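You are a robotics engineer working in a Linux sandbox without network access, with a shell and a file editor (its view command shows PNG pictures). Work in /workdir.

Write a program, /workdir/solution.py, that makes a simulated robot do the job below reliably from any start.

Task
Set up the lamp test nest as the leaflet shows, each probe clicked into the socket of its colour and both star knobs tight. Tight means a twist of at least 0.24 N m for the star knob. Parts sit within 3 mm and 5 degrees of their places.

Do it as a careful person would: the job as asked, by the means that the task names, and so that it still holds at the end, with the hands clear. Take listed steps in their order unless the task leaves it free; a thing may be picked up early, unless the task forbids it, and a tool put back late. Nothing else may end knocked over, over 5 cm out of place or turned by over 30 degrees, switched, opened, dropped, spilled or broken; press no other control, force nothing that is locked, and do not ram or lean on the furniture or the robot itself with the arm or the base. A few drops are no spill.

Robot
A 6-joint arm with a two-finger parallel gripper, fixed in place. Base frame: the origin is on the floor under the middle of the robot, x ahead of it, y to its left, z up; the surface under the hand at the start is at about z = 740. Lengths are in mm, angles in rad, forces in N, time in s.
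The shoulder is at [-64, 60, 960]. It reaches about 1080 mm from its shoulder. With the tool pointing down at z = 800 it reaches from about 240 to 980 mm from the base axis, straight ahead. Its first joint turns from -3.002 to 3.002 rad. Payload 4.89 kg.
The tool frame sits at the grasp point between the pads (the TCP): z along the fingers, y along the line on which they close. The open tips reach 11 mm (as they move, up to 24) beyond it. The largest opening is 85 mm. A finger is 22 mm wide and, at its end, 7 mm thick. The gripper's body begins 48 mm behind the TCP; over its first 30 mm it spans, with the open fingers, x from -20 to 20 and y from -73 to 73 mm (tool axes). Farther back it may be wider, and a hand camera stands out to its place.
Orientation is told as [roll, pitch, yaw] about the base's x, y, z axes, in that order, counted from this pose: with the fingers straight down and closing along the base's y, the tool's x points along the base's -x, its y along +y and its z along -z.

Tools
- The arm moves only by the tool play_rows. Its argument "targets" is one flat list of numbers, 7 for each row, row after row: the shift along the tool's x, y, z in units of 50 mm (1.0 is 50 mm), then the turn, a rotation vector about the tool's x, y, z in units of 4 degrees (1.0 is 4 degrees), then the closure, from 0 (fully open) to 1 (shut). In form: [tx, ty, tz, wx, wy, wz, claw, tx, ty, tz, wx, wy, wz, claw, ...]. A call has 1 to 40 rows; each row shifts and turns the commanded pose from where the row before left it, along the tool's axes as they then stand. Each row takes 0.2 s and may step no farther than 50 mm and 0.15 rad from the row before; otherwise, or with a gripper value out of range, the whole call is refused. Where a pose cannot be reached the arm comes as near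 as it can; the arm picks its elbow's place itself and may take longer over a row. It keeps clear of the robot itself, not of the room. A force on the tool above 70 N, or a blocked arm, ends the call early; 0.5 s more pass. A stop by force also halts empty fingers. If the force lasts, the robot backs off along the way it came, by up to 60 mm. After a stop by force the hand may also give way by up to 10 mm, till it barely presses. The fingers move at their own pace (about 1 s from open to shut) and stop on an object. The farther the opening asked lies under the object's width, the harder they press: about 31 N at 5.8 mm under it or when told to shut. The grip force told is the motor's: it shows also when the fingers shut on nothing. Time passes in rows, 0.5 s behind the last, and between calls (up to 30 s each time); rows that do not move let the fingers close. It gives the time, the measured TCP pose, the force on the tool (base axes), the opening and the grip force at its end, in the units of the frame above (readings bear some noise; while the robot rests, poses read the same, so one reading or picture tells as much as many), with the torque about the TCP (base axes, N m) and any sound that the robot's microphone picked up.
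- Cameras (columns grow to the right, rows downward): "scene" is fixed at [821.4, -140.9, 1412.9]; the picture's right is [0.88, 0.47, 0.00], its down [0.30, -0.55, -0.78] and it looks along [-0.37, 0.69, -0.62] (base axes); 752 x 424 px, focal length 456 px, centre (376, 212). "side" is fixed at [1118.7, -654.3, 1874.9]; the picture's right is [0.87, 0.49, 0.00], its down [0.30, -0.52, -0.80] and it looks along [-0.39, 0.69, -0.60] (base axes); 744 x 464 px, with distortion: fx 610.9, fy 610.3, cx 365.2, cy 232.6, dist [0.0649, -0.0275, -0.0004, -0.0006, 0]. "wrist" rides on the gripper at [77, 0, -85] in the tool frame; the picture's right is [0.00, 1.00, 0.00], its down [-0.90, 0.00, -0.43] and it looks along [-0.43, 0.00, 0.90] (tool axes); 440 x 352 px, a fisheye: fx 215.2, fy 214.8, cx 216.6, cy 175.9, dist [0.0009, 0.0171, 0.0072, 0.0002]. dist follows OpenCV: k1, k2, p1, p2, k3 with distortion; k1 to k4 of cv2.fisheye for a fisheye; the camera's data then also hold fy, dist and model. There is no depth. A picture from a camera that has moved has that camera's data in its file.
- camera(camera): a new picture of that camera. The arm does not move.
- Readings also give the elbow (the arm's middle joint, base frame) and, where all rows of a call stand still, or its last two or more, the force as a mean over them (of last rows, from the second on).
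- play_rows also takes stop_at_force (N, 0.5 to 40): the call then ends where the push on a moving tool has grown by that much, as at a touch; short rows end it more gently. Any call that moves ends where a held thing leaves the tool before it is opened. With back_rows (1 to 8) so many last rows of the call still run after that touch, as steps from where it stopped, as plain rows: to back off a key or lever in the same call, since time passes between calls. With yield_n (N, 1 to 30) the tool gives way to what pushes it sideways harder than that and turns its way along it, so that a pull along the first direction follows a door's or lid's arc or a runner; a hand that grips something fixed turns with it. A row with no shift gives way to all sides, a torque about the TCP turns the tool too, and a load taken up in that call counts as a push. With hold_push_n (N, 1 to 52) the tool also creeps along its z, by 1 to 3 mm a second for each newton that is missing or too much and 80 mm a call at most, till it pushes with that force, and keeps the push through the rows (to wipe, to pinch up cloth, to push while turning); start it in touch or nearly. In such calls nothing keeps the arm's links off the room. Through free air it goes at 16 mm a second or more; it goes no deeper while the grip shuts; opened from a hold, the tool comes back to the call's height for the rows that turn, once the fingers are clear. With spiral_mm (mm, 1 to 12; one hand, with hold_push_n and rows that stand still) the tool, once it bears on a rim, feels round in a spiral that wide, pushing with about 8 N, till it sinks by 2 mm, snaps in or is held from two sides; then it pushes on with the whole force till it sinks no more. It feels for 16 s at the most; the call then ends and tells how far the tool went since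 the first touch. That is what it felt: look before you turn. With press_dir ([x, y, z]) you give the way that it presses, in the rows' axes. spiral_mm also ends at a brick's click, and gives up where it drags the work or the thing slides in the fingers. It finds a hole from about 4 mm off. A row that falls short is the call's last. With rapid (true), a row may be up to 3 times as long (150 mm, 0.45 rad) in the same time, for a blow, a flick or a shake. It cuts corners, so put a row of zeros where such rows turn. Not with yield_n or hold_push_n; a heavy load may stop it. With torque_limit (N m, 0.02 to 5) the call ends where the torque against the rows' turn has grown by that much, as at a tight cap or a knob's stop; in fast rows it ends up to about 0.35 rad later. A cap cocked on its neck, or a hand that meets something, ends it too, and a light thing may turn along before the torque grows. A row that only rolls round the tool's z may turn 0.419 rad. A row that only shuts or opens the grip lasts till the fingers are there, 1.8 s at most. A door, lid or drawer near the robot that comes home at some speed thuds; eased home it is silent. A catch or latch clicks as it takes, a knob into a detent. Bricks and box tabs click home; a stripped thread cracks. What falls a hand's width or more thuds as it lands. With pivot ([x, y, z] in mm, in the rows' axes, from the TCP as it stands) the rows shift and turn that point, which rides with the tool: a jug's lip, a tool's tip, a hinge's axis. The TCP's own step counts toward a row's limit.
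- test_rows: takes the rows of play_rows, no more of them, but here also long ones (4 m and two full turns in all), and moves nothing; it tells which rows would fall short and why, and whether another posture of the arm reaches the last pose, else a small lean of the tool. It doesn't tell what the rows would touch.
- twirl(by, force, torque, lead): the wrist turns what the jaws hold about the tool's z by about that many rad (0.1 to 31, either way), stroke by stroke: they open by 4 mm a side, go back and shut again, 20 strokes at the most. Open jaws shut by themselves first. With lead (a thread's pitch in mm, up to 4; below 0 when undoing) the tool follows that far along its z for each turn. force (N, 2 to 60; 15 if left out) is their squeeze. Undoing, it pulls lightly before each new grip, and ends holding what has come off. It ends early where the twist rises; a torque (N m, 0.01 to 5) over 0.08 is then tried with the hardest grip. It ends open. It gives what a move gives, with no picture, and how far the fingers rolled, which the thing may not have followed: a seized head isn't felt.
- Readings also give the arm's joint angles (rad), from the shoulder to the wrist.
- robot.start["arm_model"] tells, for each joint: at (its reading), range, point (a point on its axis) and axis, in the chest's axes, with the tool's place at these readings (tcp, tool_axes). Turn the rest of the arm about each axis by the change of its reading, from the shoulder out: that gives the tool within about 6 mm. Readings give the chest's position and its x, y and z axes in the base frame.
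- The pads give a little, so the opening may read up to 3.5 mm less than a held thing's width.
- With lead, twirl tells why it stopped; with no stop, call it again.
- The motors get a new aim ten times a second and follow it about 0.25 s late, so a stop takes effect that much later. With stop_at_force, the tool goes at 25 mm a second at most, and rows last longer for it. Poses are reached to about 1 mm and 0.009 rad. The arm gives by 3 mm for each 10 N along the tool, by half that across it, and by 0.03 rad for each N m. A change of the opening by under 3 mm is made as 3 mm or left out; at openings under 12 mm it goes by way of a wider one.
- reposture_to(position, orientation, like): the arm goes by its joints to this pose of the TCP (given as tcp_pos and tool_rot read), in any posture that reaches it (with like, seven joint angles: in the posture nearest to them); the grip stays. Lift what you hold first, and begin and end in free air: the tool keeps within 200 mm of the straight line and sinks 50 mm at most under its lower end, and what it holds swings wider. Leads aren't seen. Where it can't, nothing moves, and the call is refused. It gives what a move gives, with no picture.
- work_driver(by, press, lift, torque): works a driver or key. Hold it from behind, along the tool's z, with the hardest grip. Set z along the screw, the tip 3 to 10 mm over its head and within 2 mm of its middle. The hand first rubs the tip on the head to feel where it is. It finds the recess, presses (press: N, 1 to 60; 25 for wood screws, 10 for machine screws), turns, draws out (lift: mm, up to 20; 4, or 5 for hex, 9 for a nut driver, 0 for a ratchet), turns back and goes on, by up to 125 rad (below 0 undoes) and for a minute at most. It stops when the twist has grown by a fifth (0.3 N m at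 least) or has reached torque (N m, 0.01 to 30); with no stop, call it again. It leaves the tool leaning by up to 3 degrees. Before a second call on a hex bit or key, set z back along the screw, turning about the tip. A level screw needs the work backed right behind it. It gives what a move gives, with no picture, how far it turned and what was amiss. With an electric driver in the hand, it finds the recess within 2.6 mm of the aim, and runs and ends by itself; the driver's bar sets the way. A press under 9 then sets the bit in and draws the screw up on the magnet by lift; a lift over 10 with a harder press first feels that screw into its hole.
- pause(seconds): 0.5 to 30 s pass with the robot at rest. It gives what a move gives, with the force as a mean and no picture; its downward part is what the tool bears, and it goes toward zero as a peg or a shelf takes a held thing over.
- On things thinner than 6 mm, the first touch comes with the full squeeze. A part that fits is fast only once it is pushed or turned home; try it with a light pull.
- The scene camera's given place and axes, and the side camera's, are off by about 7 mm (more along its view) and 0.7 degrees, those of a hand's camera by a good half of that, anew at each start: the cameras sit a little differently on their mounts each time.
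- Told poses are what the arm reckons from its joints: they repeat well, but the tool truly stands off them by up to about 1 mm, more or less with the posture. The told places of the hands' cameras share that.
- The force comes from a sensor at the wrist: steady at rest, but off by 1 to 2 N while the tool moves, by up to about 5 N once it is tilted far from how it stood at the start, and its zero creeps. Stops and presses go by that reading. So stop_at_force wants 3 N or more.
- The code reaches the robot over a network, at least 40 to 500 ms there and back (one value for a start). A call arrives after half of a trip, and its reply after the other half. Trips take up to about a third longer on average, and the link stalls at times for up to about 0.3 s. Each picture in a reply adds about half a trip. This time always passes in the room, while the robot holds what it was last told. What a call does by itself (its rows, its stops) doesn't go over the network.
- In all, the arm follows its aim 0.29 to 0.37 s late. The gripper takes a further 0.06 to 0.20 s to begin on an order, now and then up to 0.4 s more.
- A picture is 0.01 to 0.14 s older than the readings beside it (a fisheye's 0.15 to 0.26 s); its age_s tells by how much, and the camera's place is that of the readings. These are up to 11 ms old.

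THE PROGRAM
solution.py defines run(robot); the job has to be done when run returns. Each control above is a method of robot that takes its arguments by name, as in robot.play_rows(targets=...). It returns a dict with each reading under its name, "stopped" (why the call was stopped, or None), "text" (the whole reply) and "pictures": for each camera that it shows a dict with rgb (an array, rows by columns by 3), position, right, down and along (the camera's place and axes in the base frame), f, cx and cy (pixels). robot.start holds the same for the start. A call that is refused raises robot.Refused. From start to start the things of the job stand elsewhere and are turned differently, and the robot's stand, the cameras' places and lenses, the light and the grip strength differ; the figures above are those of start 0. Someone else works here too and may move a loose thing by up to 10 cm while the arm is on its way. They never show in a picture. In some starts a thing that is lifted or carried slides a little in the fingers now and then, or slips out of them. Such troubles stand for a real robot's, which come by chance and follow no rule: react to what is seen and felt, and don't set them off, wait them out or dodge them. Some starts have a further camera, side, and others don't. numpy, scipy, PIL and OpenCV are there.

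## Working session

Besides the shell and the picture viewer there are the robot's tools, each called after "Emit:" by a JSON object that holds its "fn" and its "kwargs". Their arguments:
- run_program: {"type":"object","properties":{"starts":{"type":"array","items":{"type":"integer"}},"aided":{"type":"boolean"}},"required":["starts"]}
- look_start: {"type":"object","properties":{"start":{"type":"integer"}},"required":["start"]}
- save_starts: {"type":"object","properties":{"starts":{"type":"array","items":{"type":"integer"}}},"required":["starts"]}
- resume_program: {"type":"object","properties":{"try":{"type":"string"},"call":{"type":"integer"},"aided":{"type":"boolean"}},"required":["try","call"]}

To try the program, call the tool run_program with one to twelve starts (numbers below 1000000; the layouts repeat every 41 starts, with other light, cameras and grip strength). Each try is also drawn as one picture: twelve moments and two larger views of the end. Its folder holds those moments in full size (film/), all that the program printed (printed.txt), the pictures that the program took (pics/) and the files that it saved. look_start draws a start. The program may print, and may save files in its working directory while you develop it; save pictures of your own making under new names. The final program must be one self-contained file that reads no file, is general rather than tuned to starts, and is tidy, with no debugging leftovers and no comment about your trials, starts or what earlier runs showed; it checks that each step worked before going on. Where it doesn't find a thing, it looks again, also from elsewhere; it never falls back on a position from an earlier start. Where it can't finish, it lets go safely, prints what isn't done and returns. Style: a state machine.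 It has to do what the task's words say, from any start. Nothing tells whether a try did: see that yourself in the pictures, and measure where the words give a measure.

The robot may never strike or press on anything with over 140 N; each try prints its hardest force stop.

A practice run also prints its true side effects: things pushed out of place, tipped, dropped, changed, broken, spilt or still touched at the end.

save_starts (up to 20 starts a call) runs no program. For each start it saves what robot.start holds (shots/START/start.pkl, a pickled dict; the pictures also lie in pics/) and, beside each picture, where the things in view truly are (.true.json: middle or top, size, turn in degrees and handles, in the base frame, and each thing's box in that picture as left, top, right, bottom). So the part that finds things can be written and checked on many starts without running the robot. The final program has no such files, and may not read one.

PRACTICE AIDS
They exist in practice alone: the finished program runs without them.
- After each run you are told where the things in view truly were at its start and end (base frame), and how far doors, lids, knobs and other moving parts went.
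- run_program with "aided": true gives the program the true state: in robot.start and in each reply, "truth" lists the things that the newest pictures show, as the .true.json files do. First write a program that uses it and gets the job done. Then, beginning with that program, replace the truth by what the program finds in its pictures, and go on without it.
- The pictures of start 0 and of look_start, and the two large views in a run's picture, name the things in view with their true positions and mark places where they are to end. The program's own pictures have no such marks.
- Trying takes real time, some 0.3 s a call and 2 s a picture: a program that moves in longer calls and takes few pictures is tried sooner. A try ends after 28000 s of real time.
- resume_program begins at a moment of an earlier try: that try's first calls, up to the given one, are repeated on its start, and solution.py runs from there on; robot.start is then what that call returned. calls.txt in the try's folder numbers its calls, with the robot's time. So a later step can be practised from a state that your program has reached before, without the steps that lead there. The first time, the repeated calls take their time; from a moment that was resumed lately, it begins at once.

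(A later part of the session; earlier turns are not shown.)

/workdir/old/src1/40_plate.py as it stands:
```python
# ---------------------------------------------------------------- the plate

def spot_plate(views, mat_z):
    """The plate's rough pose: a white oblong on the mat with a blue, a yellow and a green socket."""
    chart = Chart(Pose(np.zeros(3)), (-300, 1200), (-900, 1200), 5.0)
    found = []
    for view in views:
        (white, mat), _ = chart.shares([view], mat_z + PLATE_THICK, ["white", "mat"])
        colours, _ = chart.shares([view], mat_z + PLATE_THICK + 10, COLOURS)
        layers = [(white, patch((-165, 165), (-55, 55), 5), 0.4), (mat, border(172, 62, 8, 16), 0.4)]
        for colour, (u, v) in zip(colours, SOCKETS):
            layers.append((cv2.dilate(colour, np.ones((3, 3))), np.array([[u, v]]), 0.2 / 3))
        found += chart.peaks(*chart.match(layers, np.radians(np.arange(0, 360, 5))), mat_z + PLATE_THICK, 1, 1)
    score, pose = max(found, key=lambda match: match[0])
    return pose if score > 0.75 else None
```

```bash
cd /workdir; cat src/00_head.py src/10_geom.py src/15_shapes.py src/16_parts.py src/20_arm.py
```

```text
"""Sets up the lamp test nest: probes, rest posts, jaws and star knobs, in the leaflet's order."""

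import collections
import functools
import math

import cv2
import numpy as np
from scipy.optimize import linear_sum_assignment
from scipy.spatial import ConvexHull
from scipy.spatial.transform import Rotation

FULL_OPENING = 85.0
BENCH_HEIGHT = 740.0
ARM_ERROR = (0.4, 0.4, 0.4, 0.0015, 0.0015, 0.0015)
# ---------------------------------------------------------------- geometry

X, Y, Z = UPRIGHT = np.eye(3)
FINGERS_DOWN = np.diag([-1.0, 1.0, -1.0])


def first(items):
    return items[0]


def unit(v):
    return v / max(np.linalg.norm(v), 1e-12)


def spin(rotvec):
    return cv2.Rodrigues(np.asarray(rotvec, float))[0]


def rotvec_of(R):
    return Rotation.from_matrix(R).as_rotvec()


def heading(angle):
    return np.array([math.cos(angle), math.sin(angle), 0.0])


def bearing(v):
    return math.atan2(v[1], v[0])


def wrap(angle):
    return (angle + math.pi) % (2 * math.pi) - math.pi


def swing(a, b):
    """The smallest rotation vector that takes direction a to direction b."""
    axis = np.cross(a, b)
    return unit(axis) * math.atan2(np.linalg.norm(axis), a @ b)


def span(a, b):
    """Distance on the bench's plane."""
    return math.hypot(a[0] - b[0], a[1] - b[1])


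def hand(yaw, lean=0.0):
    """Tool axes with the camera behind the heading yaw; a positive lean swings the fingers ahead."""
    return spin(Z * yaw) @ spin(-Y * lean) @ FINGERS_DOWN


class Pose:
    def __init__(self, p, R=None):
        self.p = np.array(p, float)
        self.R = np.eye(3) if R is None else np.array(R, float)

    def __matmul__(self, other):
        return Pose(self.p + self.R @ other.p, self.R @ other.R)

    def __call__(self, points):
        return np.asarray(points, float) @ self.R.T + self.p

    def inv(self):
        return Pose(-self.R.T @ self.p, self.R.T)

    def local(self, points):
        return (np.asarray(points, float) - self.p) @ self.R

    def shifted(self, by):
        return Pose(self.p + by, self.R)

    def at_height(self, z):
        return Pose([self.p[0], self.p[1], z], self.R)

    def nudged(self, step):
        """Shifted by step[:3] and turned about its own origin by step[3:]."""
        return Pose(self.p + step[:3], spin(step[3:]) @ self.R)
# ---------------------------------------------------------------- shapes

class Solid:
    """The convex hull of some corners."""

    def __init__(self, corners, paint=""):
        self.corners, self.paint = np.array(corners, float), paint
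        planes = np.unique(ConvexHull(self.corners).equations.round(6), axis=0)
        self.normals, self.offsets = planes[:, :3], planes[:, 3]

    def distance(self, points):
        return (points @ self.normals.T + self.offsets).max(1)

    def entry(self, eye, rays):
        """How far along each ray the solid begins; infinite for a ray that misses it."""
        slope = self.normals @ rays.T + 1e-12
        reach = -(self.normals @ eye + self.offsets)[:, None] / slope
        near, far = np.where(slope < 0, reach, 0).max(0), np.where(slope > 0, reach, np.inf).min(0)
        return np.where(near < far, near, np.inf)

    def skin(self, spacing):
        """Points spread over the surface, corners and edges included."""
        points = []
        for a, b, c in self.corners[ConvexHull(self.corners).simplices]:
            n = math.ceil(max(np.linalg.norm(b - a), np.linalg.norm(c - a), np.linalg.norm(c - b)) / spacing * 2)
            i, j = np.triu_indices(n + 1)
            points.append(a + np.outer(i, b - a) / n + np.outer(j - i, c - a) / n)
        points = np.vstack(points)
        points = points[np.argsort(-np.linalg.norm(points - self.corners.mean(0), axis=1))]
        return points[np.unique(np.floor(points / spacing), axis=0, return_index=True)[1]]


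def box(x, y, z, paint=""):
    return Solid([[a, b, c] for a in x for b in y for c in z], paint)


def rod(radius, z, paint="", at=(0.0, 0.0)):
    """A cylinder along z."""
    return Solid([heading(k * math.pi / 12) * radius + [*at, end] for k in range(24) for end in z], paint)


class Kind:
    """A sort of thing and the ways it can rest; a shiny one shows other paints when it lies on its side."""

    def __init__(self, name, solids, rests=(UPRIGHT,), lying=None, turned=False, count=1):
        self.name, self.solids, self.lying, self.turned, self.count = name, solids, lying or solids, turned, count
        self.corners = np.vstack([solid.corners for solid in solids])
        self.radius = np.linalg.norm(self.corners, axis=1).max()
        self.rests = [self.rest(R) for R in rests]
        self.paints = list(dict.fromkeys(solid.paint for solid in solids + self.lying if solid.paint))

    def rest(self, R):
        """Its pose on the level z = 0 when turned so."""
        return Pose(-Z * (self.corners @ R[2]).min(), R)

    def skin(self):
        return np.vstack([solid.skin(4.0) for solid in self.solids])


class Thing:
    def __init__(self, kind, pose):
        self.kind, self.pose = kind, pose

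    @property
    def solids(self):
        return self.kind.lying if abs(self.pose.R[2, 2]) < 0.5 else self.kind.solids

    def distance(self, points, within):
        """The least distance of the points from the thing, told exactly only up to within."""
        points = self.pose.local(points)
        for solid in self.kind.solids:
            low, high = solid.corners.min(0) - max(within, 0), solid.corners.max(0) + max(within, 0)
            near = points[((points > low) & (points < high)).all(1)]
            if len(near):
                within = min(within, solid.distance(near).min())
        return within


def cast(eye, rays, things):
    """What each ray meets first: its distance, the thing's and the solid's number (else -1) and the paint."""
    depth, paint = np.full(len(rays), np.inf), np.full(len(rays), "", "U6")
    owner, piece = np.full(len(rays), -1), np.full(len(rays), -1)
    for number, thing in enumerate(things):
        off = thing.pose.p - eye
        near = np.flatnonzero(off @ off - np.maximum(rays @ off, 0) ** 2 < thing.kind.radius ** 2)
        if len(near):
            local_eye, local_rays = thing.pose.local(eye), rays[near] @ thing.pose.R
            for index, solid in enumerate(thing.solids):
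                reach = solid.entry(local_eye, local_rays)
                nearer = reach < depth[near]
                hit = near[nearer]
                depth[hit], owner[hit], piece[hit], paint[hit] = reach[nearer], number, index, solid.paint
    return Sight(depth, owner, piece, paint)


Sight = collections.namedtuple("Sight", "depth owner piece paint")


def tip_reach(opening):
    """How far the fingertips stand beyond the TCP; they swing on links 57.5 mm long."""
    return math.sqrt(57.5 ** 2 - (opening / 2 - 5.5) ** 2) - 32.9


@functools.lru_cache(maxsize=None)
def fingers(opening):
    """The pads, the fingers' backs and their links, in the tool's frame."""
    gap, tip = opening / 2, tip_reach(opening)
    elbow = 56 + opening / 5
    sections = [
        (11, [(gap, tip), (gap + 7.5, tip), (gap, tip - 39), (gap + 7.5, tip - 39)]),
        (8, [(gap + 7, tip - 10), (gap + 14, tip - 14), (gap + 15, tip - 40), (gap + 7, tip - 40)]),
        (15, [(gap + 1, tip - 38), (gap + 14, tip - 36), (gap + 31, tip - 46), (gap + 31, tip - 56), (gap + 1, tip - 50)]),
        (20, [(gap + 1, tip - 40), (gap + 13, tip - 40), (gap + 31, tip - 50), (elbow, -64), (elbow, -92), (7, -80)])]
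    return Kind("fingers", [Solid([[x, side * y, z] for x in (-half, half) for y, z in outline], "black")
                            for half, outline in sections for side in (-1, 1)])


WRIST = [box((-30, 30), (-44, 44), (-100, -62)), rod(42, (-200, -82)), box((-52, -30), (-18, 18), (-122, -78)),
         box((30, 85), (-16, 16), (-128, -100)), box((62, 102), (-17, 17), (-120, -76))]
# ---------------------------------------------------------------- the kit

PLATE_THICK = 16.0
COLOURS = ("blue", "yellow", "green")
SOCKETS = ((-34.0, 28.0), (0.0, 28.0), (34.0, 28.0))
BUSHES = ((-52.0, -24.0), (52.0, -24.0))
DOWELS = ((-112.0, 0.0), (112.0, 0.0))
STUDS = ((-140.0, 0.0), (140.0, 0.0))


def plate_kind(colours):
    """Its frame lies in the middle of its top, y toward the sockets."""
    return Kind("plate", [box((-171.7, 171.7), (-61.45, 61.45), (-0.2, 0), "white"),
                          box((-171.5, 171.5), (-61.25, 61.25), (-PLATE_THICK, -0.2))]
                + [rod(7.8, (0, 15), colour, at) for colour, at in zip(colours, SOCKETS)]
                + [rod(10, (0, 15), at=at) for at in BUSHES]
                + [rod(2.5, (0, 11), at=at) for at in DOWELS] + [rod(3.5, (0, 24), at=at) for at in STUDS])


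def rack_kind(name, half, radius, sleeves):
    return Kind(name, [box((-20, 20), (-half, half), (0, 10), "black")]
                + [rod(radius, (10, 25), "black", (0, y)) for y in sleeves])


def tipped(degrees, about=Y):
    return spin(about * math.radians(degrees))


LEAFLET = Kind("leaflet", [Solid([[x, y, z] for x in (-210, 210) for y, z in ((0, 0), (135, 265), (135.5, 265))], "white"),
                           Solid([[x, y, z] for x in (-209, 209) for y, z in ((1, 0), (136, 264), (193, 0))])])
RACKS = [rack_kind("probe rack", 70, 6.5, (-48, 0, 48)), rack_kind("post rack", 50, 9, (-28, 28))]
PROBES = {colour: Kind(colour + " probe", [rod(7, (-7, 15), colour), rod(2.5, (-21, -7), "gold"), rod(2, (15, 21), "gold")],
                       [tipped(90), UPRIGHT], turned=True) for colour in COLOURS}
POST = Kind("rest post", [rod(10, (15, 19), "red"), rod(10, (-5, 15)), rod(5, (-19, -5))],
            [UPRIGHT, tipped(90), tipped(180)],
            [rod(10, (14.3, 19), "red"), rod(7.5, (-5, 15), "white"), rod(3.7, (-18.5, -5), "white")], turned=True, count=2)
JAW = Kind("nest jaw", [box((-40, 40), (-22, 22), (-25, -13), "orange")]
           + [Solid([[x, side * y, z] for x, y in ((24, 0), (24, 22), (40, 22), (34.5, 0)) for z in (-13, 25)], "orange")
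              for side in (-1, 1)],
           [UPRIGHT, tipped(90), tipped(90, X), tipped(-90, X), tipped(-149.3)], count=2)
KNOB = Kind("star knob", [rod(15.7, (11.3, 11.5), "grey"), rod(3.4, (11.5, 11.55), "hole"),
                          rod(15.7, (-3.5, -3.3), "grey"), rod(3.4, (-11.55, -11.5), "hole"),
                          rod(16.5, (-3.3, 10.5)), rod(7, (-11.5, -3.5))],
            [UPRIGHT, tipped(90), tipped(180)],
            [rod(16, (-3.5, 11.5), "black"), rod(7, (-11.5, -3.5), "black")], turned=True, count=2)
LOOSE_KINDS = [*RACKS, JAW, KNOB, POST, *PROBES.values()]

# across: the line on which the fingers close; bite: how far the fingertips pass the centre;
# contacts: where the pads can touch, a point to the millimetre, halfway between them;
# seats: whether the part can be put into its seat by this grip.
Grip = collections.namedtuple("Grip", "across width centre bite contacts cost seats")


def line(start, end):
    return np.linspace(start, end, round(np.linalg.norm(np.subtract(end, start))) + 1)


GRIPS = {
    **dict.fromkeys(PROBES.values(), [
        Grip(Y, 14, (0, 0, 4), 12, line((0, 0, -7), (0, 0, 15)), 0, True),
        Grip(Y, 5, (0, 0, -16), 6, line((0, 0, -21), (0, 0, -8)), 1.8, False),
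        Grip(Z, 42, (0, 0, 0), 6, np.zeros((10, 3)), 2.5, False)]),
    POST: [Grip(Y, 20, (0, 0, 7), 9, line((0, 0, -5), (0, 0, 19)), 0, True),
           Grip(Y, 10, (0, 0, -14), 8, line((0, 0, -19), (0, 0, -6)), 1.8, False),
           Grip(Z, 38, (0, 0, 0), 8, np.zeros((10, 3)), 2.5, False)],
    JAW: [Grip(Y, 44, (24, 0, -8), 13, np.vstack([line((14, 0, -19), (29, 0, -19)), line((29, 0, -19), (29, 0, 5))]), 0, True),
          Grip(Y, 44, (32, 0, 12), 12, line((32, 0, 0), (32, 0, 25)), 0.6, True),
          Grip(X, 14.5, (31, 0, 12), 12, line((31, 0, 0), (31, 0, 25)), 1.2, True)],
    KNOB: [Grip(Y, 33.5, (0, 0, 4), 6, np.repeat(line((0, 0, -3), (0, 0, 11)), 2, axis=0), 0, True)],
}

# pose: where the part ends, in the plate's frame; lead_in: how far above that it first meets the plate's fittings;
# caught: between which heights above it the part stands once it has found its way; lean: the most the hand may lean.
Seat = collections.namedtuple("Seat", "kind pose lead_in caught lean")


def leaflet_steps(colours):
    """The seats to fill, step by step."""
    probes = [Seat(PROBES[colour], Pose([*at, 22]), 14, (2.8, 8), 50) for colour, at in zip(colours, SOCKETS)]
    return [[probes[1], probes[0], probes[2]],
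            [Seat(POST, Pose([*at, 20]), 14, (-4, 6), 50) for at in BUSHES],
            [Seat(JAW, Pose([-120, 0, 25]), 24, (-5, 5), 36), Seat(JAW, Pose([120, 0, 25], tipped(180, Z)), 24, (-5, 5), 36)],
            [Seat(KNOB, Pose([*at, 23.5]), 12, (3.5, 10), 3) for at in STUDS]]
# ---------------------------------------------------------------- the arm

class Setback(Exception):
    """A step did not work out; the state machine decides how to go on."""


class Kinematics:
    """The arm's chain, from robot.start["arm_model"]."""

    def __init__(self, start):
        model = start["arm_model"]
        chest = Pose(start["chest position"], np.array(start["chest axes"]).T)
        self.live = [i for i, (low, high) in enumerate(model["range"]) if high > low]
        self.at = np.array(model["at"])[self.live]
        self.range = np.array(model["range"])[self.live]
        self.points = chest(np.array(model["point"])[self.live])
        self.axes = np.array([unit(chest.R @ model["axis"][i]) for i in self.live])
        self.tool = chest @ Pose(model["tcp"], Rotation.from_matrix(np.array(model["tool_axes"]).T).as_matrix())
        self.foot = self.points[0]
        self.wrist = (self.tool.p - self.points[4]) @ self.tool.R[:, 2]
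        self.offset = (self.tool.p - self.wrist * self.tool.R[:, 2] - self.foot) @ self.axes[1]
        self.start_ahead, self.start_yaw = self.ahead(self.tool), self.split(self.tool)[1]

    def forward(self, q):
        """The tool's pose, and each joint's point and axis."""
        R, p, points, axes = np.eye(3), np.zeros(3), [], []
        for point, axis, turn in zip(self.points, self.axes, q - self.at):
            points.append(p + R @ point)
            axes.append(R @ axis)
            R = R @ spin(axis * turn)
            p = points[-1] - R @ point
        return Pose(p, R) @ self.tool, np.array(points), np.array(axes)

    def solve(self, pose, q=None):
        """Joint angles that reach the pose with room to spare, near q or the start's posture; else None."""
        if q is None:
            q = self.at.copy()
            q[0] += self.ahead(pose) - self.start_ahead
            q[5] += self.ahead(pose) - self.start_ahead - self.split(pose)[1] + self.start_yaw
        for _ in range(16):
            tool, points, axes = self.forward(q)
            error = np.r_[pose.p - tool.p, 300 * cv2.Rodrigues(pose.R @ tool.R.T)[0].ravel()]
            if np.linalg.norm(error) < 0.5:
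                within = (q > self.range[:, 0] + 0.06).all() and (q < self.range[:, 1] - 0.06).all()
                return q if within and q[2] > 0.35 and math.sin(q[4]) > 0.3 else None
            J = np.vstack([np.cross(axes, tool.p - points).T, 300 * axes.T])
            step = np.linalg.solve(J.T @ J + 30 * np.eye(6), J.T @ error)
            q = q + step * min(1.0, 0.4 / np.abs(step).max())
        return None

    def links(self, q):
        """Points along the middle of the forearm and the wrist."""
        tool, points, _ = self.forward(q)
        joints = [points[2], points[3], points[4], tool.p - self.wrist * tool.R[:, 2]]
        return np.vstack([np.linspace(a, b, 8) for a, b in zip(joints, joints[1:])])

    def ahead(self, pose):
        """The bearing of the arm's plane."""
        out = pose.p - self.wrist * pose.R[:, 2] - self.foot
        return bearing(out) - math.asin(np.clip(self.offset / math.hypot(*out[:2]), -1, 1))

    def split(self, pose):
        """The tool's lean (a rotation vector) and its yaw, counted so that the wrist stays in its range."""
        lean, ahead = swing(-Z, pose.R[:, 2]), self.ahead(pose)
        return lean, ahead + wrap(bearing(-(spin(-lean) @ pose.R)[:, 0]) - ahead)

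    def between(self, a, b, stride, turn):
        """Poses along the straight way from a to b."""
        (lean_a, yaw_a), (lean_b, yaw_b) = self.split(a), self.split(b)
        angle = abs(yaw_b - yaw_a) + np.linalg.norm(lean_b - lean_a)
        count = max(1, math.ceil(np.linalg.norm(b.p - a.p) / stride), math.ceil(angle / turn))
        return [Pose(a.p + t * (b.p - a.p), spin(lean_a + t * (lean_b - lean_a)) @ hand(yaw_a + t * (yaw_b - yaw_a)))
                for t in np.arange(1, count + 1) / count]


def closure_for(width):
    return float(np.clip(1 - width / FULL_OPENING, 0, 1))


class Arm:
    """Moves in the base frame, on top of the robot's rows."""

    def __init__(self, robot):
        self.robot = robot
        self.kin = Kinematics(robot.start)
        self.heard = ""
        self.read(robot.start)
        self.aim, self.settled = self.pose, 1
        self.closure = closure_for(self.opening)

    def read(self, reply):
        self.reply = reply
        self.pose = Pose(reply["tcp_pos"], Rotation.from_euler("xyz", reply["tool_rot"]).as_matrix() @ FINGERS_DOWN)
        self.q = np.array(reply["joint angles"])[self.kin.live]
        self.opening = reply["opening"]
        self.stopped = reply["stopped"] or ""
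        self.heard += " " + str(reply.get("heard", ""))
        DEBUG("reply", reply)

    def call(self, control, **options):
        """Runs a control that chooses its own way; the aim is then where the tool stands."""
        self.read(getattr(self.robot, control)(**options))
        self.aim, self.settled = self.pose, 1

    def rows(self, poses):
        rows, last = [], self.aim
        for pose in poses:
            step = last.inv() @ pose
            rows += [*(step.p / 50), *(rotvec_of(step.R) / math.radians(4)), self.closure]
            last = pose
        return [float(value) for value in rows]

    def follow(self, poses, **guard):
        """Plays the poses; false if the robot stopped on the way."""
        for begin in range(0, len(poses), 40):
            batch, start = poses[begin:begin + 40], self.aim
            self.read(self.robot.play_rows(targets=self.rows(batch), **guard))
            end = batch[-1]
            miss = end.inv() @ self.pose
            if self.stopped or np.linalg.norm(miss.p) > 3:
                way = unit(end.p - start.p)
                on_line = Pose(start.p + way * ((self.pose.p - start.p) @ way), start.R)
                straight = np.linalg.norm(on_line.p - self.pose.p) < 2.5 and np.allclose(start.R, end.R, atol=1e-3)
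                self.aim, self.settled = (on_line, self.settled) if straight else (self.pose, 1)
                if self.stopped:
                    return False
            elif np.linalg.norm(end.p - start.p) > 8 and not guard:
                self.settled += 1
                self.aim = end @ Pose(miss.p / self.settled, spin(rotvec_of(miss.R) / self.settled))
            else:
                self.aim = end
        return True

    def move(self, *stations, stride=36.0, turn=0.12):
        """A free move through the stations, eased at its end."""
        poses, last = [], self.aim
        for station in stations:
            poses += self.kin.between(last, station, stride, turn)
            last = station
        before = poses[-2] if len(poses) > 1 else self.aim
        poses[-1:] = self.kin.between(before, last, stride / 2, turn / 2) + [last]
        if not self.follow(poses):
            raise Setback("the arm was stopped on its way: " + self.stopped)

    def feel(self, goal, force, stride=5.0):
        """A guarded straight move; true if the tool touched something before the goal."""
        return not self.follow(self.kin.between(self.aim, goal, stride, 0.05), stop_at_force=force)

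    def press(self, way, force, seconds=1.0, **options):
        """Pushes along a direction of the base frame with a steady force."""
        still = self.rows([self.aim] * math.ceil(seconds / 0.2))
        self.call("play_rows", targets=still, hold_push_n=force, press_dir=[float(v) for v in way @ self.aim.R], **options)

    def set_opening(self, width):
        self.closure = closure_for(width)
        self.follow([self.aim])

    def clicked(self):
        return "snap" in self.heard or "click" in self.heard

    def twirl(self, by, torque, lead):
        """Screws on what the fingers hold; true once the twist has risen to the torque. The fingers end open."""
        self.call("twirl", by=by, torque=torque, lead=lead)
        self.closure = closure_for(self.opening)
        return "rose to the torque" in self.stopped
```

```bash
cd /workdir; cat src/30_view.py src/35_fit.py src/40_plate.py src/45_bench.py
```

```text
# ---------------------------------------------------------------- pictures

def hue(low, high, saturation):
    return lambda h, s, v: ((h - low) % 360 < high - low) & (s > saturation) & (s * v > 7)


PAINTS = {
    "mat": hue(158, 196, 0.2),
    "blue": hue(203, 250, 0.27),
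    "green": hue(95, 156, 0.24),
    "yellow": hue(37, 85, 0.33),
    "gold": hue(25, 115, 0.15),
    "orange": hue(15, 38, 0.45),
    "red": hue(-20, 13, 0.4),
    "white": lambda h, s, v: (s < 0.2) & (v > 70),
    "grey": lambda h, s, v: (s < 0.2) & (v > 30) & (v < 130),
    "hole": lambda h, s, v: v < 0.8 * cv2.blur(v, (19, 19)),
    "black": lambda h, s, v: ((s < 0.22) & (v < 115)) | (v < 32),
}
LOOKALIKES = {"grey": ["black"], "black": ["grey"], "yellow": ["gold"], "gold": ["yellow"]}
MAT_COLOUR = np.array([58.0, 100.0, 98.0], np.float32)


def alike(paints, paint):
    """Which of the paints could be taken for that one."""
    return np.isin(paints, LOOKALIKES.get(paint, []) + [paint])


def balanced(rgb):
    """Takes out exposure and colour cast, by the bench's green mat."""
    red, green, blue = rgb[::3, ::3].reshape(-1, 3).T
    mat = (green > 1.3 * red) & (green > 30) & (np.abs(blue - 0.96 * green) < 0.2 * green)
    if mat.sum() < 300:
        return rgb
    return rgb * (MAT_COLOUR / np.median([red[mat], green[mat], blue[mat]], axis=1)).astype(np.float32)


def sample(image, pixels, method=cv2.INTER_LINEAR):
    """An image's values at a grid of pixels."""
    return cv2.remap(image, np.asarray(pixels, np.float32), None, method)


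class View:
    """A picture with its camera's model; one from the wrist also knows where the fingers are."""

    def __init__(self, picture, tool=None, opening=None, mount=None):
        axes = np.array([picture["right"], picture["down"], picture["along"]]).T
        self.pose = tool @ mount if mount else Pose(picture["position"], Rotation.from_matrix(axes).as_matrix())
        self.focal = np.array([picture["f"], picture.get("fy", picture["f"])])
        self.centre = np.array([picture["cx"], picture["cy"]])
        self.fisheye = picture.get("model") == "fisheye"
        self.dist = np.array(picture.get("dist", [0.0] * 5), float)
        self.tool, self.hand = tool, [Thing(fingers(round(opening)), tool)] if tool else []
        self.rgb = cv2.GaussianBlur(balanced(np.asarray(picture["rgb"], np.float32)), (0, 0), 0.7)
        self.hsv = cv2.split(cv2.cvtColor(self.rgb, cv2.COLOR_RGB2HSV))
        self.masks = {}
        rows, columns = np.indices(self.rgb.shape[:2])
        field = (rows > 1) & (columns > 1) & (rows < rows.max() - 1) & (columns < columns.max() - 1)
        if self.fisheye:
            field &= np.hypot(columns - self.centre[0], rows - self.centre[1]) < 1.02 * self.focal[0]
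            field &= rows < self.centre[1] + 0.58 * self.focal[1]
        self.field = field.astype(np.float32)

    def shows(self, paint):
        """Ones at the pixels of that paint."""
        if paint not in self.masks:
            self.masks[paint] = PAINTS[paint](*self.hsv) * self.field
        return self.masks[paint]

    def project(self, points, pose=None):
        q = (pose or self.pose).local(np.reshape(points, (-1, 3)))
        off = np.hypot(q[:, 0], q[:, 1]) + 1e-9
        angle, k = np.arctan2(off, q[:, 2]), self.dist
        if self.fisheye:
            a = np.minimum(angle, 1.5) ** 2
            radius = angle * (1 + a * (k[0] + a * (k[1] + a * (k[2] + a * k[3]))))
        else:
            radius = np.tan(np.minimum(angle, 1.3))
            a = np.minimum(radius, 1.0) ** 2
            radius = radius * (1 + a * (k[0] + a * k[1]))
        return q[:, :2] * (radius / off)[:, None] * self.focal + self.centre

    def rays(self, pixels):
        pixels = np.array(pixels, float).reshape(-1, 1, 2)
        K = np.array([[self.focal[0], 0, self.centre[0]], [0, self.focal[1], self.centre[1]], [0, 0, 1]])
        flat = (cv2.fisheye if self.fisheye else cv2).undistortPoints(pixels, K, self.dist).reshape(-1, 2)
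        rays = np.c_[flat, np.ones(len(flat))] @ self.pose.R.T
        return rays / np.linalg.norm(rays, axis=1)[:, None]

    def on_level(self, pixels, z):
        rays = self.rays(pixels)
        return self.pose.p + rays * (z - self.pose.p[2]) / np.minimum(rays[:, 2:], -1e-6)

    def scale(self, point):
        """Pixels to the millimetre at a point."""
        return self.focal[0] / np.linalg.norm(point - self.pose.p)

    def rim(self, corners):
        """Which corners, in order and back to the first, bound a convex solid as the camera sees it."""
        rays = corners - self.pose.p
        q = rays @ spin(swing(Z, unit((rays / np.linalg.norm(rays, axis=1)[:, None]).mean(0))))
        flat = q[:, :2] / np.maximum(q[:, 2:], 1e-3)
        order = cv2.convexHull(flat.astype(np.float32), returnPoints=False).ravel()
        return np.r_[order, order[0]]

    def silhouette(self, things, grow, paints=None):
        """The pixels that the things cover, or their solids of some paints."""
        mask = np.zeros(self.field.shape, np.uint8)
        t = np.arange(6)[:, None] / 6
        for thing in things:
            for solid in thing.solids:
                if paints is None or solid.paint in paints:
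                    corners = thing.pose(solid.corners)
                    ring = corners[self.rim(corners)][:, None]
                    outline = self.project(ring[:-1] * (1 - t) + ring[1:] * t)
                    cv2.fillPoly(mask, [np.round(outline * 16).astype(np.int32)], 1, shift=4)
        return cv2.dilate(mask, np.ones((2 * grow + 1,) * 2, np.uint8)) > 0


class Chart:
    """A top-down map of a level, put together from pictures."""

    def __init__(self, frame, u, v, cell):
        self.frame, self.cell, self.corner = frame, cell, np.array([u[0], v[0]], float)
        grid = np.stack(np.meshgrid(np.arange(*u, cell), np.arange(*v, cell)), -1)
        self.shape = grid.shape[:2]
        self.points = frame(np.c_[grid.reshape(-1, 2), np.zeros(grid.size // 2)])

    def cells(self, points):
        """The rows and columns that points lie over."""
        cells = np.round((self.frame.local(points)[:, :2] - self.corner) / self.cell).astype(int)
        return tuple(cells[:, ::-1].clip(0, np.array(self.shape) - 1).T)

    def shares(self, views, z, paints, hidden=()):
        """For each paint the share of the views that show it at each cell, and the weight of those views."""
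        points = np.c_[self.points[:, :2], np.full(len(self.points), z)]
        total, sums = np.zeros(self.shape), np.zeros((len(paints),) + self.shape)
        for view in views:
            pixels = view.project(points).reshape(self.shape + (2,))
            reach = np.linalg.norm(points - view.pose.p, axis=1).reshape(self.shape)
            weight = sample(view.field * ~view.silhouette([*view.hand, *hidden], 4), pixels)
            weight *= (view.focal[0] / reach * (view.pose.p[2] - z) / reach) ** 3
            total += weight
            sums += [weight * sample(view.shows(paint), pixels) for paint in paints]
        return sums / (total + 1e-6), total

    def match(self, layers, z):
        """Slides and turns a pattern, given as layers of (map, points, weight); gives the best score and its pose."""
        half, found = int(max(np.linalg.norm(points, axis=1).max() for _, points, _ in layers) / self.cell) + 2, []
        for yaw in np.radians(np.arange(0, 360, 5)):
            score = 0
            for layer, points, weight in layers:
                kernel = np.zeros((2 * half + 1,) * 2, np.float32)
                cells = np.round(points @ spin(Z * yaw)[:2, :2].T / self.cell).astype(int) + half
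                np.add.at(kernel, (cells[:, 1], cells[:, 0]), weight / len(points))
                score = score + cv2.filter2D(layer.astype(np.float32), -1, kernel, borderType=cv2.BORDER_CONSTANT)
            found.append((score.max(), Pose([*self.points[score.argmax(), :2], z], self.frame.R @ spin(Z * yaw))))
        return max(found, key=first)


def patch(u, v, step=2.0):
    """Points that fill a rectangle."""
    return np.stack(np.meshgrid(np.arange(u[0], u[1] + 0.1, step), np.arange(v[0], v[1] + 0.1, step)), -1).reshape(-1, 2)


def border(half_u, half_v, gap, width):
    """Points in a band round a rectangle."""
    points = patch((-half_u - gap - width, half_u + gap + width), (-half_v - gap - width, half_v + gap + width))
    return points[(np.abs(points) > [half_u + gap, half_v + gap]).any(1)]
# ---------------------------------------------------------------- fitting outlines

class Trace:
    """The points of a thing's outline that a view should show, and the edges found within reach pixels of them."""

    def __init__(self, view, thing, others, reach):
        self.view = view
        points, pixels, normals, pieces = self.outline(thing)
        paints = np.array([solid.paint for solid in thing.solids])[pieces]
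        inner, outer = pixels - 0.8 * normals, pixels + 2 * normals
        due = (sample(view.field, np.stack([inner, outer])) > 0.9).all(0)
        n = len(due)
        sight = cast(view.pose.p, view.rays(np.vstack([inner, outer]).clip(0, view.field.shape[::-1])), [thing, *others, *view.hand])
        due &= (sight.owner[:n] == 0) & (sight.piece[:n] == pieces)
        found, offsets = np.zeros(n, bool), np.zeros(n)
        for paint in set(paints):
            due &= (paints != paint) | ~alike(sight.paint[n:], paint)
            these = due & (paints == paint)
            if these.any():
                found[these], offsets[these] = self.edges(pixels[these], normals[these], paint, reach)
        self.whole, self.due = n, due.sum()
        self.points, self.normals, self.offsets = points[found], normals[found], offsets[found]
        self.pixels = pixels[found] + self.offsets[:, None] * self.normals

    def outline(self, thing):
        """Points on the painted solids' rims, with their pixels, outward normals and solids."""
        points, pieces = [], []
        for piece, solid in enumerate(thing.solids):
            if solid.paint:
                ring = solid.corners[self.view.rim(thing.pose(solid.corners))]
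                way = np.r_[0, np.cumsum(np.linalg.norm(np.diff(ring, axis=0), axis=1))]
                count = int(np.clip(way[-1] * self.view.scale(thing.pose.p) / 2, 8, 240))
                at = (np.arange(count) + 0.5) / count * way[-1] + np.array([[0.0], [-0.3], [0.3]])
                points.append(np.stack([np.interp(at, way, axis) for axis in ring.T], -1))
                pieces += [piece] * count
        points = np.hstack(points)
        pixels, before, after = self.view.project(thing.pose(points)).reshape(3, -1, 2)
        normals = (after - before)[:, ::-1] * [1, -1]
        return points[0], pixels, normals / (np.linalg.norm(normals, axis=1)[:, None] + 1e-9), np.array(pieces)

    def edges(self, pixels, normals, paint, reach):
        """Along each normal, the strongest step that has the paint on its inner side only."""
        steps = np.arange(-round(2 * reach) - 6, round(2 * reach) + 7) / 2
        grid = pixels[:, None] + steps[:, None] * normals[:, None]
        slope = np.linalg.norm(np.gradient(sample(self.view.rgb, grid, cv2.INTER_CUBIC), axis=1), axis=2)
        painted, field = sample(self.view.shows(paint), grid), sample(self.view.field, grid)
        k = np.arange(6, len(steps) - 6)
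        inside = np.maximum(painted[:, k - 2], painted[:, k - 4])
        outside = np.minimum(painted[:, k + 4], painted[:, k + 6])
        peak = (slope[:, k] >= slope[:, k - 1]) & (slope[:, k] > slope[:, k + 1]) & (field[:, k + 6] > 0.9)
        merit = peak * (inside > 0.5) * (outside < 0.5) * slope[:, k] * np.exp(-(steps[k] / reach) ** 2)
        row, best = np.arange(len(grid)), k[merit.argmax(1)]
        before, top, after = (slope[row, best + d] for d in (-1, 0, 1))
        return merit.max(1) > 0.7, steps[best] + 0.25 * (before - after) / (before - 2 * top + after - 1e-6)

    def misses(self, pose, camera=None):
        return ((self.view.project(pose(self.points), camera) - self.pixels) * self.normals).sum(1)


def adjust(misses, x, spread, tolerance):
    """Robust least squares on misses(x), in pixels; each unknown is expected within its spread of zero."""
    for _ in range(3):
        r = misses(x)
        J = np.array([misses(x + step) - r for step in np.diag(spread * 1e-3)]) * 1e3
        weighted = J / (1 + (r / tolerance) ** 2)
        x = x - spread * np.linalg.solve(weighted @ J.T + np.eye(len(x)), weighted @ r + x / spread)
    return x


def fit(thing, views, others, spread, reach, axes=UPRIGHT):
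    """The thing moved onto its edges, which lie within reach mm; spread tells how free it is along and about axes."""
    def moved(x):
        return thing.pose.nudged(np.r_[axes @ x[:3], axes @ x[3:]])

    x = np.zeros(6)
    for share in (1.0, 0.6, 0.35, 0.2, 0.1):
        ranges = [float(np.clip(share * reach * view.scale(thing.pose.p), 2, 25)) for view in views]
        traces = [Trace(view, Thing(thing.kind, moved(x)), others, span_px) for view, span_px in zip(views, ranges)]
        x = adjust(lambda x: np.concatenate([trace.misses(moved(x)) for trace in traces]), x,
                   np.array(spread, float), 0.3 * max(ranges))
    return Thing(thing.kind, moved(x))


def agreement(thing, views, others):
    """The share of the thing's visible outline that the views bear out, and the share that is visible."""
    traces = [Trace(view, thing, others, 2) for view in views]
    due = sum(trace.due for trace in traces)
    borne = sum(np.exp(-(trace.offsets / 1.5) ** 2).sum() for trace in traces)
    return borne / max(due, 1), due / sum(trace.whole for trace in traces)
# ---------------------------------------------------------------- finding the plate and the leaflet

def spot_plate(views, level):
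    """The plate's rough pose: a white oblong on the mat with a row of coloured sockets."""
    chart = Chart(Pose(np.zeros(3)), (-500, 1200), (-1100, 1200), 5.0)
    for view in views:
        (white, mat), _ = chart.shares([view], level + PLATE_THICK, ["white", "mat"])
        colours, _ = chart.shares([view], level + PLATE_THICK + 10, COLOURS)
        layers = [(white, patch((-165, 165), (-55, 55), 5), 0.4), (mat, border(172, 62, 8, 16), 0.4),
                  (cv2.dilate(colours.max(0), np.ones((3, 3))), np.array(SOCKETS), 0.2)]
        score, pose = chart.match(layers, level + PLATE_THICK)
        if score > 0.78:
            return pose
    return None


def spot_leaflet(views, plate, level):
    """The leaflet, by the long white foot of its face."""
    chart = Chart(plate.pose, (-750, 750), (-550, 550), 5.0)
    (white, mat), _ = chart.shares(views, level, ["white", "mat"], [plate])
    ends = np.vstack([patch((-245, -220), (-10, 15), 5), patch((220, 245), (-10, 15), 5)])
    score, pose = chart.match([(white, patch((-200, 200), (6, 21), 5), 0.45), (mat, patch((-205, 205), (-21, -6), 5), 0.35),
                               (mat, ends, 0.2)], level)
    return fit(Thing(LEAFLET, pose), views, [plate], (20, 20, 1, 0.003, 0.003, 0.1), 25) if score > 0.7 else None


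def socket_colours(views, plate):
    """Which colour each socket has."""
    tops = plate([[u + du, v + dv, 15] for u, v in SOCKETS for du, dv in ((5, 0), (-5, 0), (0, 5), (0, -5))])
    votes = [sum(sample(view.shows(colour), view.project(tops).reshape(3, 4, 2)).sum(1) for view in views) for colour in COLOURS]
    return [COLOURS[i] for i in linear_sum_assignment(np.transpose(votes), maximize=True)[1]]


def calibrate(views, plate, mount):
    """Finds the plate and the wrist camera's mount together; the arm may stand a little off in each view."""
    spread = np.r_[30, 30, 5, 0.002, 0.002, 0.1, 3, 3, 3, 0.01, 0.01, 0.01, np.tile(ARM_ERROR, len(views))]

    def cameras(x):
        return [(view.tool @ mount.nudged(x[6:12])).nudged(error) for view, error in zip(views, x[12:].reshape(-1, 6))]

    def misses(x):
        return np.concatenate([trace.misses(plate.pose.nudged(x[:6]), camera) for trace, camera in zip(traces, cameras(x))])

    x = np.zeros(len(spread))
    for reach in (25, 14, 8, 4, 2, 2):
        for view, camera in zip(views, cameras(x)):
            view.pose = camera
        traces = [Trace(view, Thing(plate.kind, plate.pose.nudged(x[:6])), [], reach) for view in views]
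        x = adjust(misses, x, spread, 0.3 * reach)
    return Thing(plate.kind, plate.pose.nudged(x[:6])), mount.nudged(x[6:12])
# ---------------------------------------------------------------- finding the loose things

RESTING = (8, 8, 0.4, 0.008, 0.008, 0.4)
LEANING = (8, 8, 6, 0.35, 0.35, 0.4)
SURE = 0.45


class Window:
    """A coarse grid of rays round a place in a view, and what it shows that other things don't account for."""

    def __init__(self, view, place, radius, cells, kind, others):
        self.view, self.kind = view, kind
        self.centre, self.step = view.project(place)[0], radius * view.scale(place) / cells
        steps = np.arange(-cells, cells + 1) * self.step
        pixels = np.stack(np.meshgrid(steps, steps), -1) + self.centre
        self.rays = view.rays(pixels.clip(0, view.field.shape[::-1])).reshape(len(steps), len(steps), 3)
        self.sight = cast(view.pose.p, self.rays.reshape(-1, 3), [*view.hand, *others])
        blocked = (self.sight.depth < np.linalg.norm(place - view.pose.p) - kind.radius).reshape(len(steps), -1)
        self.open = sample(view.field, pixels) * ~blocked
        self.evidence = {paint: (2 * sample(view.shows(paint), pixels) - 1) * self.open
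                         * ~alike(self.sight.paint, paint).reshape(blocked.shape) for paint in kind.paints}

    def drawn(self, pose, margin=0):
        """The paints that the thing would show at a pose."""
        rays = self.rays[margin:len(self.rays) - margin, margin:len(self.rays) - margin]
        return cast(self.view.pose.p, rays.reshape(-1, 3), [Thing(self.kind, pose)]).paint.reshape(rays.shape[:2])

    def support(self, pose):
        """How much of the thing's paint is seen at a pose, less how much is missing, in square millimetres."""
        paints = self.drawn(pose)
        area = (self.step / self.view.scale(pose.p)) ** 2
        return area * sum(evidence[paints == paint].sum() for paint, evidence in self.evidence.items())

    def slide(self, pose, margin):
        """The best level shift of a pose that begins in the window's middle, as (score, pose)."""
        paints, score = self.drawn(pose, margin), 0
        for paint, evidence in self.evidence.items():
            inside = (paints == paint).astype(np.float32)
            ring = cv2.dilate(inside, np.ones((3, 3))) - inside
            score = score + cv2.matchTemplate(evidence, inside, cv2.TM_CCORR) \
                - cv2.matchTemplate(evidence.clip(0), ring, cv2.TM_CCORR)
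        shift = np.array(np.unravel_index(score.argmax(), score.shape))[::-1] - margin
        return score.max(), Pose(self.view.on_level(self.centre + shift * self.step, pose.p[2])[0], pose.R)


class Bench:
    """What is known of the things on the bench."""

    def __init__(self):
        self.level = BENCH_HEIGHT
        self.plate = self.leaflet = None
        self.loose, self.seated = [], []
        self.chart = self.room = self.mat = None

    def things(self, *but):
        return [thing for thing in [self.plate, self.leaflet, *self.loose, *self.seated] if thing and thing not in but]

    def map_room(self, views):
        """Charts where the mat lies, and how far each place is from anything unknown."""
        self.chart = Chart(self.plate.pose, (-800, 800), (-600, 600), 5.0)
        (mat,), weight = self.chart.shares(views, self.level, ["mat"], self.things())
        unknown = cv2.morphologyEx(((mat < 0.2) & (weight > 1e-3)).astype(np.uint8), cv2.MORPH_OPEN, np.ones((8, 8)))
        self.room = cv2.distanceTransform(1 - unknown, cv2.DIST_L2, 5) * self.chart.cell
        self.mat = (mat > 0.8) & (weight > 1e-2)

    def gap(self, thing, others):
        """How far the thing stands from the others, up to 5 mm; below zero where it sinks into one."""
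        skin = thing.pose(thing.kind.skin)
        return min(other.distance(skin, 5) for other in others)

    def propped(self, thing, others):
        """Whether the thing bears on another one, and sinks into nothing."""
        return -3.5 < self.gap(thing, others) < 3 and thing.pose(thing.kind.corners)[:, 2].min() > self.level - 3.5

    def best_views(self, views, place, others):
        """The views that show a place best, the best first."""
        def merit(view):
            ring = place + np.array([heading(a) for a in range(6)]) * 10
            pixels = view.project(ring)
            shown = sample(view.field, pixels[None])[0] > 0.9
            if shown.any():
                depth = cast(view.pose.p, view.rays(pixels[shown]), [*view.hand, *others]).depth
                shown[shown] = depth > np.linalg.norm(place - view.pose.p) - 25
            return shown.mean() ** 2 * view.scale(place) * -unit(place - view.pose.p)[2]

        ranked = sorted(((merit(view), view) for view in views), key=first, reverse=True)
        return [view for worth, view in ranked[:4] if worth > max(0.1, 0.3 * ranked[0][0])]

    def guesses(self, kind, place, view, others):
        """For each way of resting, the likeliest poses near a place, as (number of the rest, pose)."""
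        window, found = Window(view, place, 2 * kind.radius, 28, kind, others), []
        for number, rest in enumerate(kind.rests):
            middle = view.on_level(window.centre, self.level + rest.p[2])[0]
            yaws = [0] if kind.turned and abs(rest.R[2, 2]) > 0.99 else np.radians(np.arange(0, 360, 15))
            tried = [window.slide(Pose(middle, spin(Z * yaw) @ rest.R), 12) for yaw in yaws]
            peaks = [tried[i] for i in range(len(tried)) if tried[i][0] >= max(tried[i - 1][0], tried[i + 1 - len(tried)][0])]
            found += [(score, number, pose) for score, pose in sorted(peaks, key=first, reverse=True)[:2]]
        best = max(found, key=first)[0]
        return [(number, pose) for score, number, pose in found if score > 0.45 * best > 0 or (number == 0 and score > 0)]

    def recognise(self, kind, place, views, others):
        """The best account of a thing near a place, as (agreement, thing); None if no view shows the place."""
        views = self.best_views(views, place, others)
        if not views:
            return None
        windows = [Window(view, place, 2.2 * kind.radius, 26, kind, others) for view in views]

        def support(thing):
            return sum(window.support(thing.pose) for window in windows)

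        fits = []
        for number, pose in self.guesses(kind, place, views[0], others):
            toward, rarity = views[0].pose.p - pose.p, 0.08 * (number > 0)
            levels = [Thing(kind, pose.shifted(toward / toward[2] * lift)) for lift in (0, 10, PLATE_THICK, 28)]
            guess = max(levels[:1] + [thing for thing in levels[1:] if self.propped(thing, others)], key=support)
            fits.append((rarity, fit(guess, views, others, RESTING, 5)))
            if kind not in RACKS and len(views) > 1 and min(other.distance(guess.pose.p[None], 99) for other in others) < kind.radius + 5:
                leaning = fit(guess, views, others, LEANING, 6)
                if self.propped(leaning, others):
                    fits.append((rarity + 0.04, leaning))
        rated, areas = [], [support(thing) for _, thing in fits]
        for (rarity, thing), area in zip(fits, areas):
            share, visible = agreement(thing, views, others)
            most = max(rival for rival, (_, other) in zip(areas, fits) if other.solids is thing.solids)
            doubt = rarity + 0.5 * (1 - area / max(most, 1)) + np.clip(-0.06 * (self.gap(thing, others) + 1.5), 0, 0.15)
            rated.append((share * min(1.0, visible / 0.12) - doubt, thing))
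        DEBUG("rated", kind.name, [(round(r, 2), round(float(t.pose.R[2, 2]), 2)) for r, t in rated])
        return max(rated, key=first, default=(0.0, None))

    def spots(self, kind, views, centre, radius):
        """Places where a view shows a patch of the kind's paint that no known thing accounts for."""
        paint, found = kind.lying[0].paint, []
        size = np.ptp(kind.solids[0].corners, axis=0).max()
        for view in views:
            known = view.silhouette(self.things(), 2, [paint, "grey"]) | view.silhouette([*view.hand, self.leaflet], 3)
            mask = (view.shows(paint) * ~known).astype(np.uint8)
            if paint == "black":
                mask = cv2.morphologyEx(mask, cv2.MORPH_OPEN, np.ones((7, 7)))
            _, _, boxes, middles = cv2.connectedComponentsWithStats(mask)
            for (left, top, width, height, area), middle in zip(boxes[1:], middles[1:]):
                if area < 10:
                    continue
                place = view.on_level(middle, self.level + min(size, 30) * 0.6)[0]
                around = view.shows("mat")[max(top - 12, 0):top + height + 12, max(left - 12, 0):left + width + 12]
                on_bench = around.mean() > 0.15 or self.plate.distance(place[None], 20) < 20
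                steep = -unit(place - view.pose.p)[2]
                plausible = 0.1 * size ** 2 < area / view.scale(place) ** 2 < 4 * size ** 2 + 12000 * (paint == "black")
                if plausible and on_bench and steep > 0.55 and span(place, centre) < radius:
                    found.append((view.scale(place) * steep, place))
        places = []
        for _, place in sorted(found, key=first, reverse=True):
            if all(span(place, other) > 0.9 * kind.radius for other in places):
                places.append(place)
        return places

    def update(self, views, centre, radius):
        """Measures anew the loose things within a radius of the centre, forgets those gone and adds those come."""
        for kind in LOOSE_KINDS:
            fresh = []
            for thing in [thing for thing in self.loose if thing.kind is kind and span(thing.pose.p, centre) < radius]:
                result = self.recognise(kind, thing.pose.p, views, self.things(thing))
                if result and result[0] > SURE - 0.1:
                    thing.pose = result[1].pose
                    fresh.append(thing)
                elif result:
                    self.loose.remove(thing)
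            while len(fresh) + sum(thing.kind is kind for thing in self.seated) < kind.count:
                results = [self.recognise(kind, place, views, self.things()) for place in self.spots(kind, views, centre, radius)]
                share, thing = max(filter(None, results), key=first, default=(0.0, None))
                if share < SURE:
                    break
                stale = [other for other in self.loose if other.kind is kind and other not in fresh]
                if sum(other.kind is kind for other in self.things()) >= kind.count:
                    self.loose.remove(min(stale, key=lambda other: span(other.pose.p, thing.pose.p)))
                self.loose.append(thing)
                fresh.append(thing)
                DEBUG("found", kind.name, share)
```

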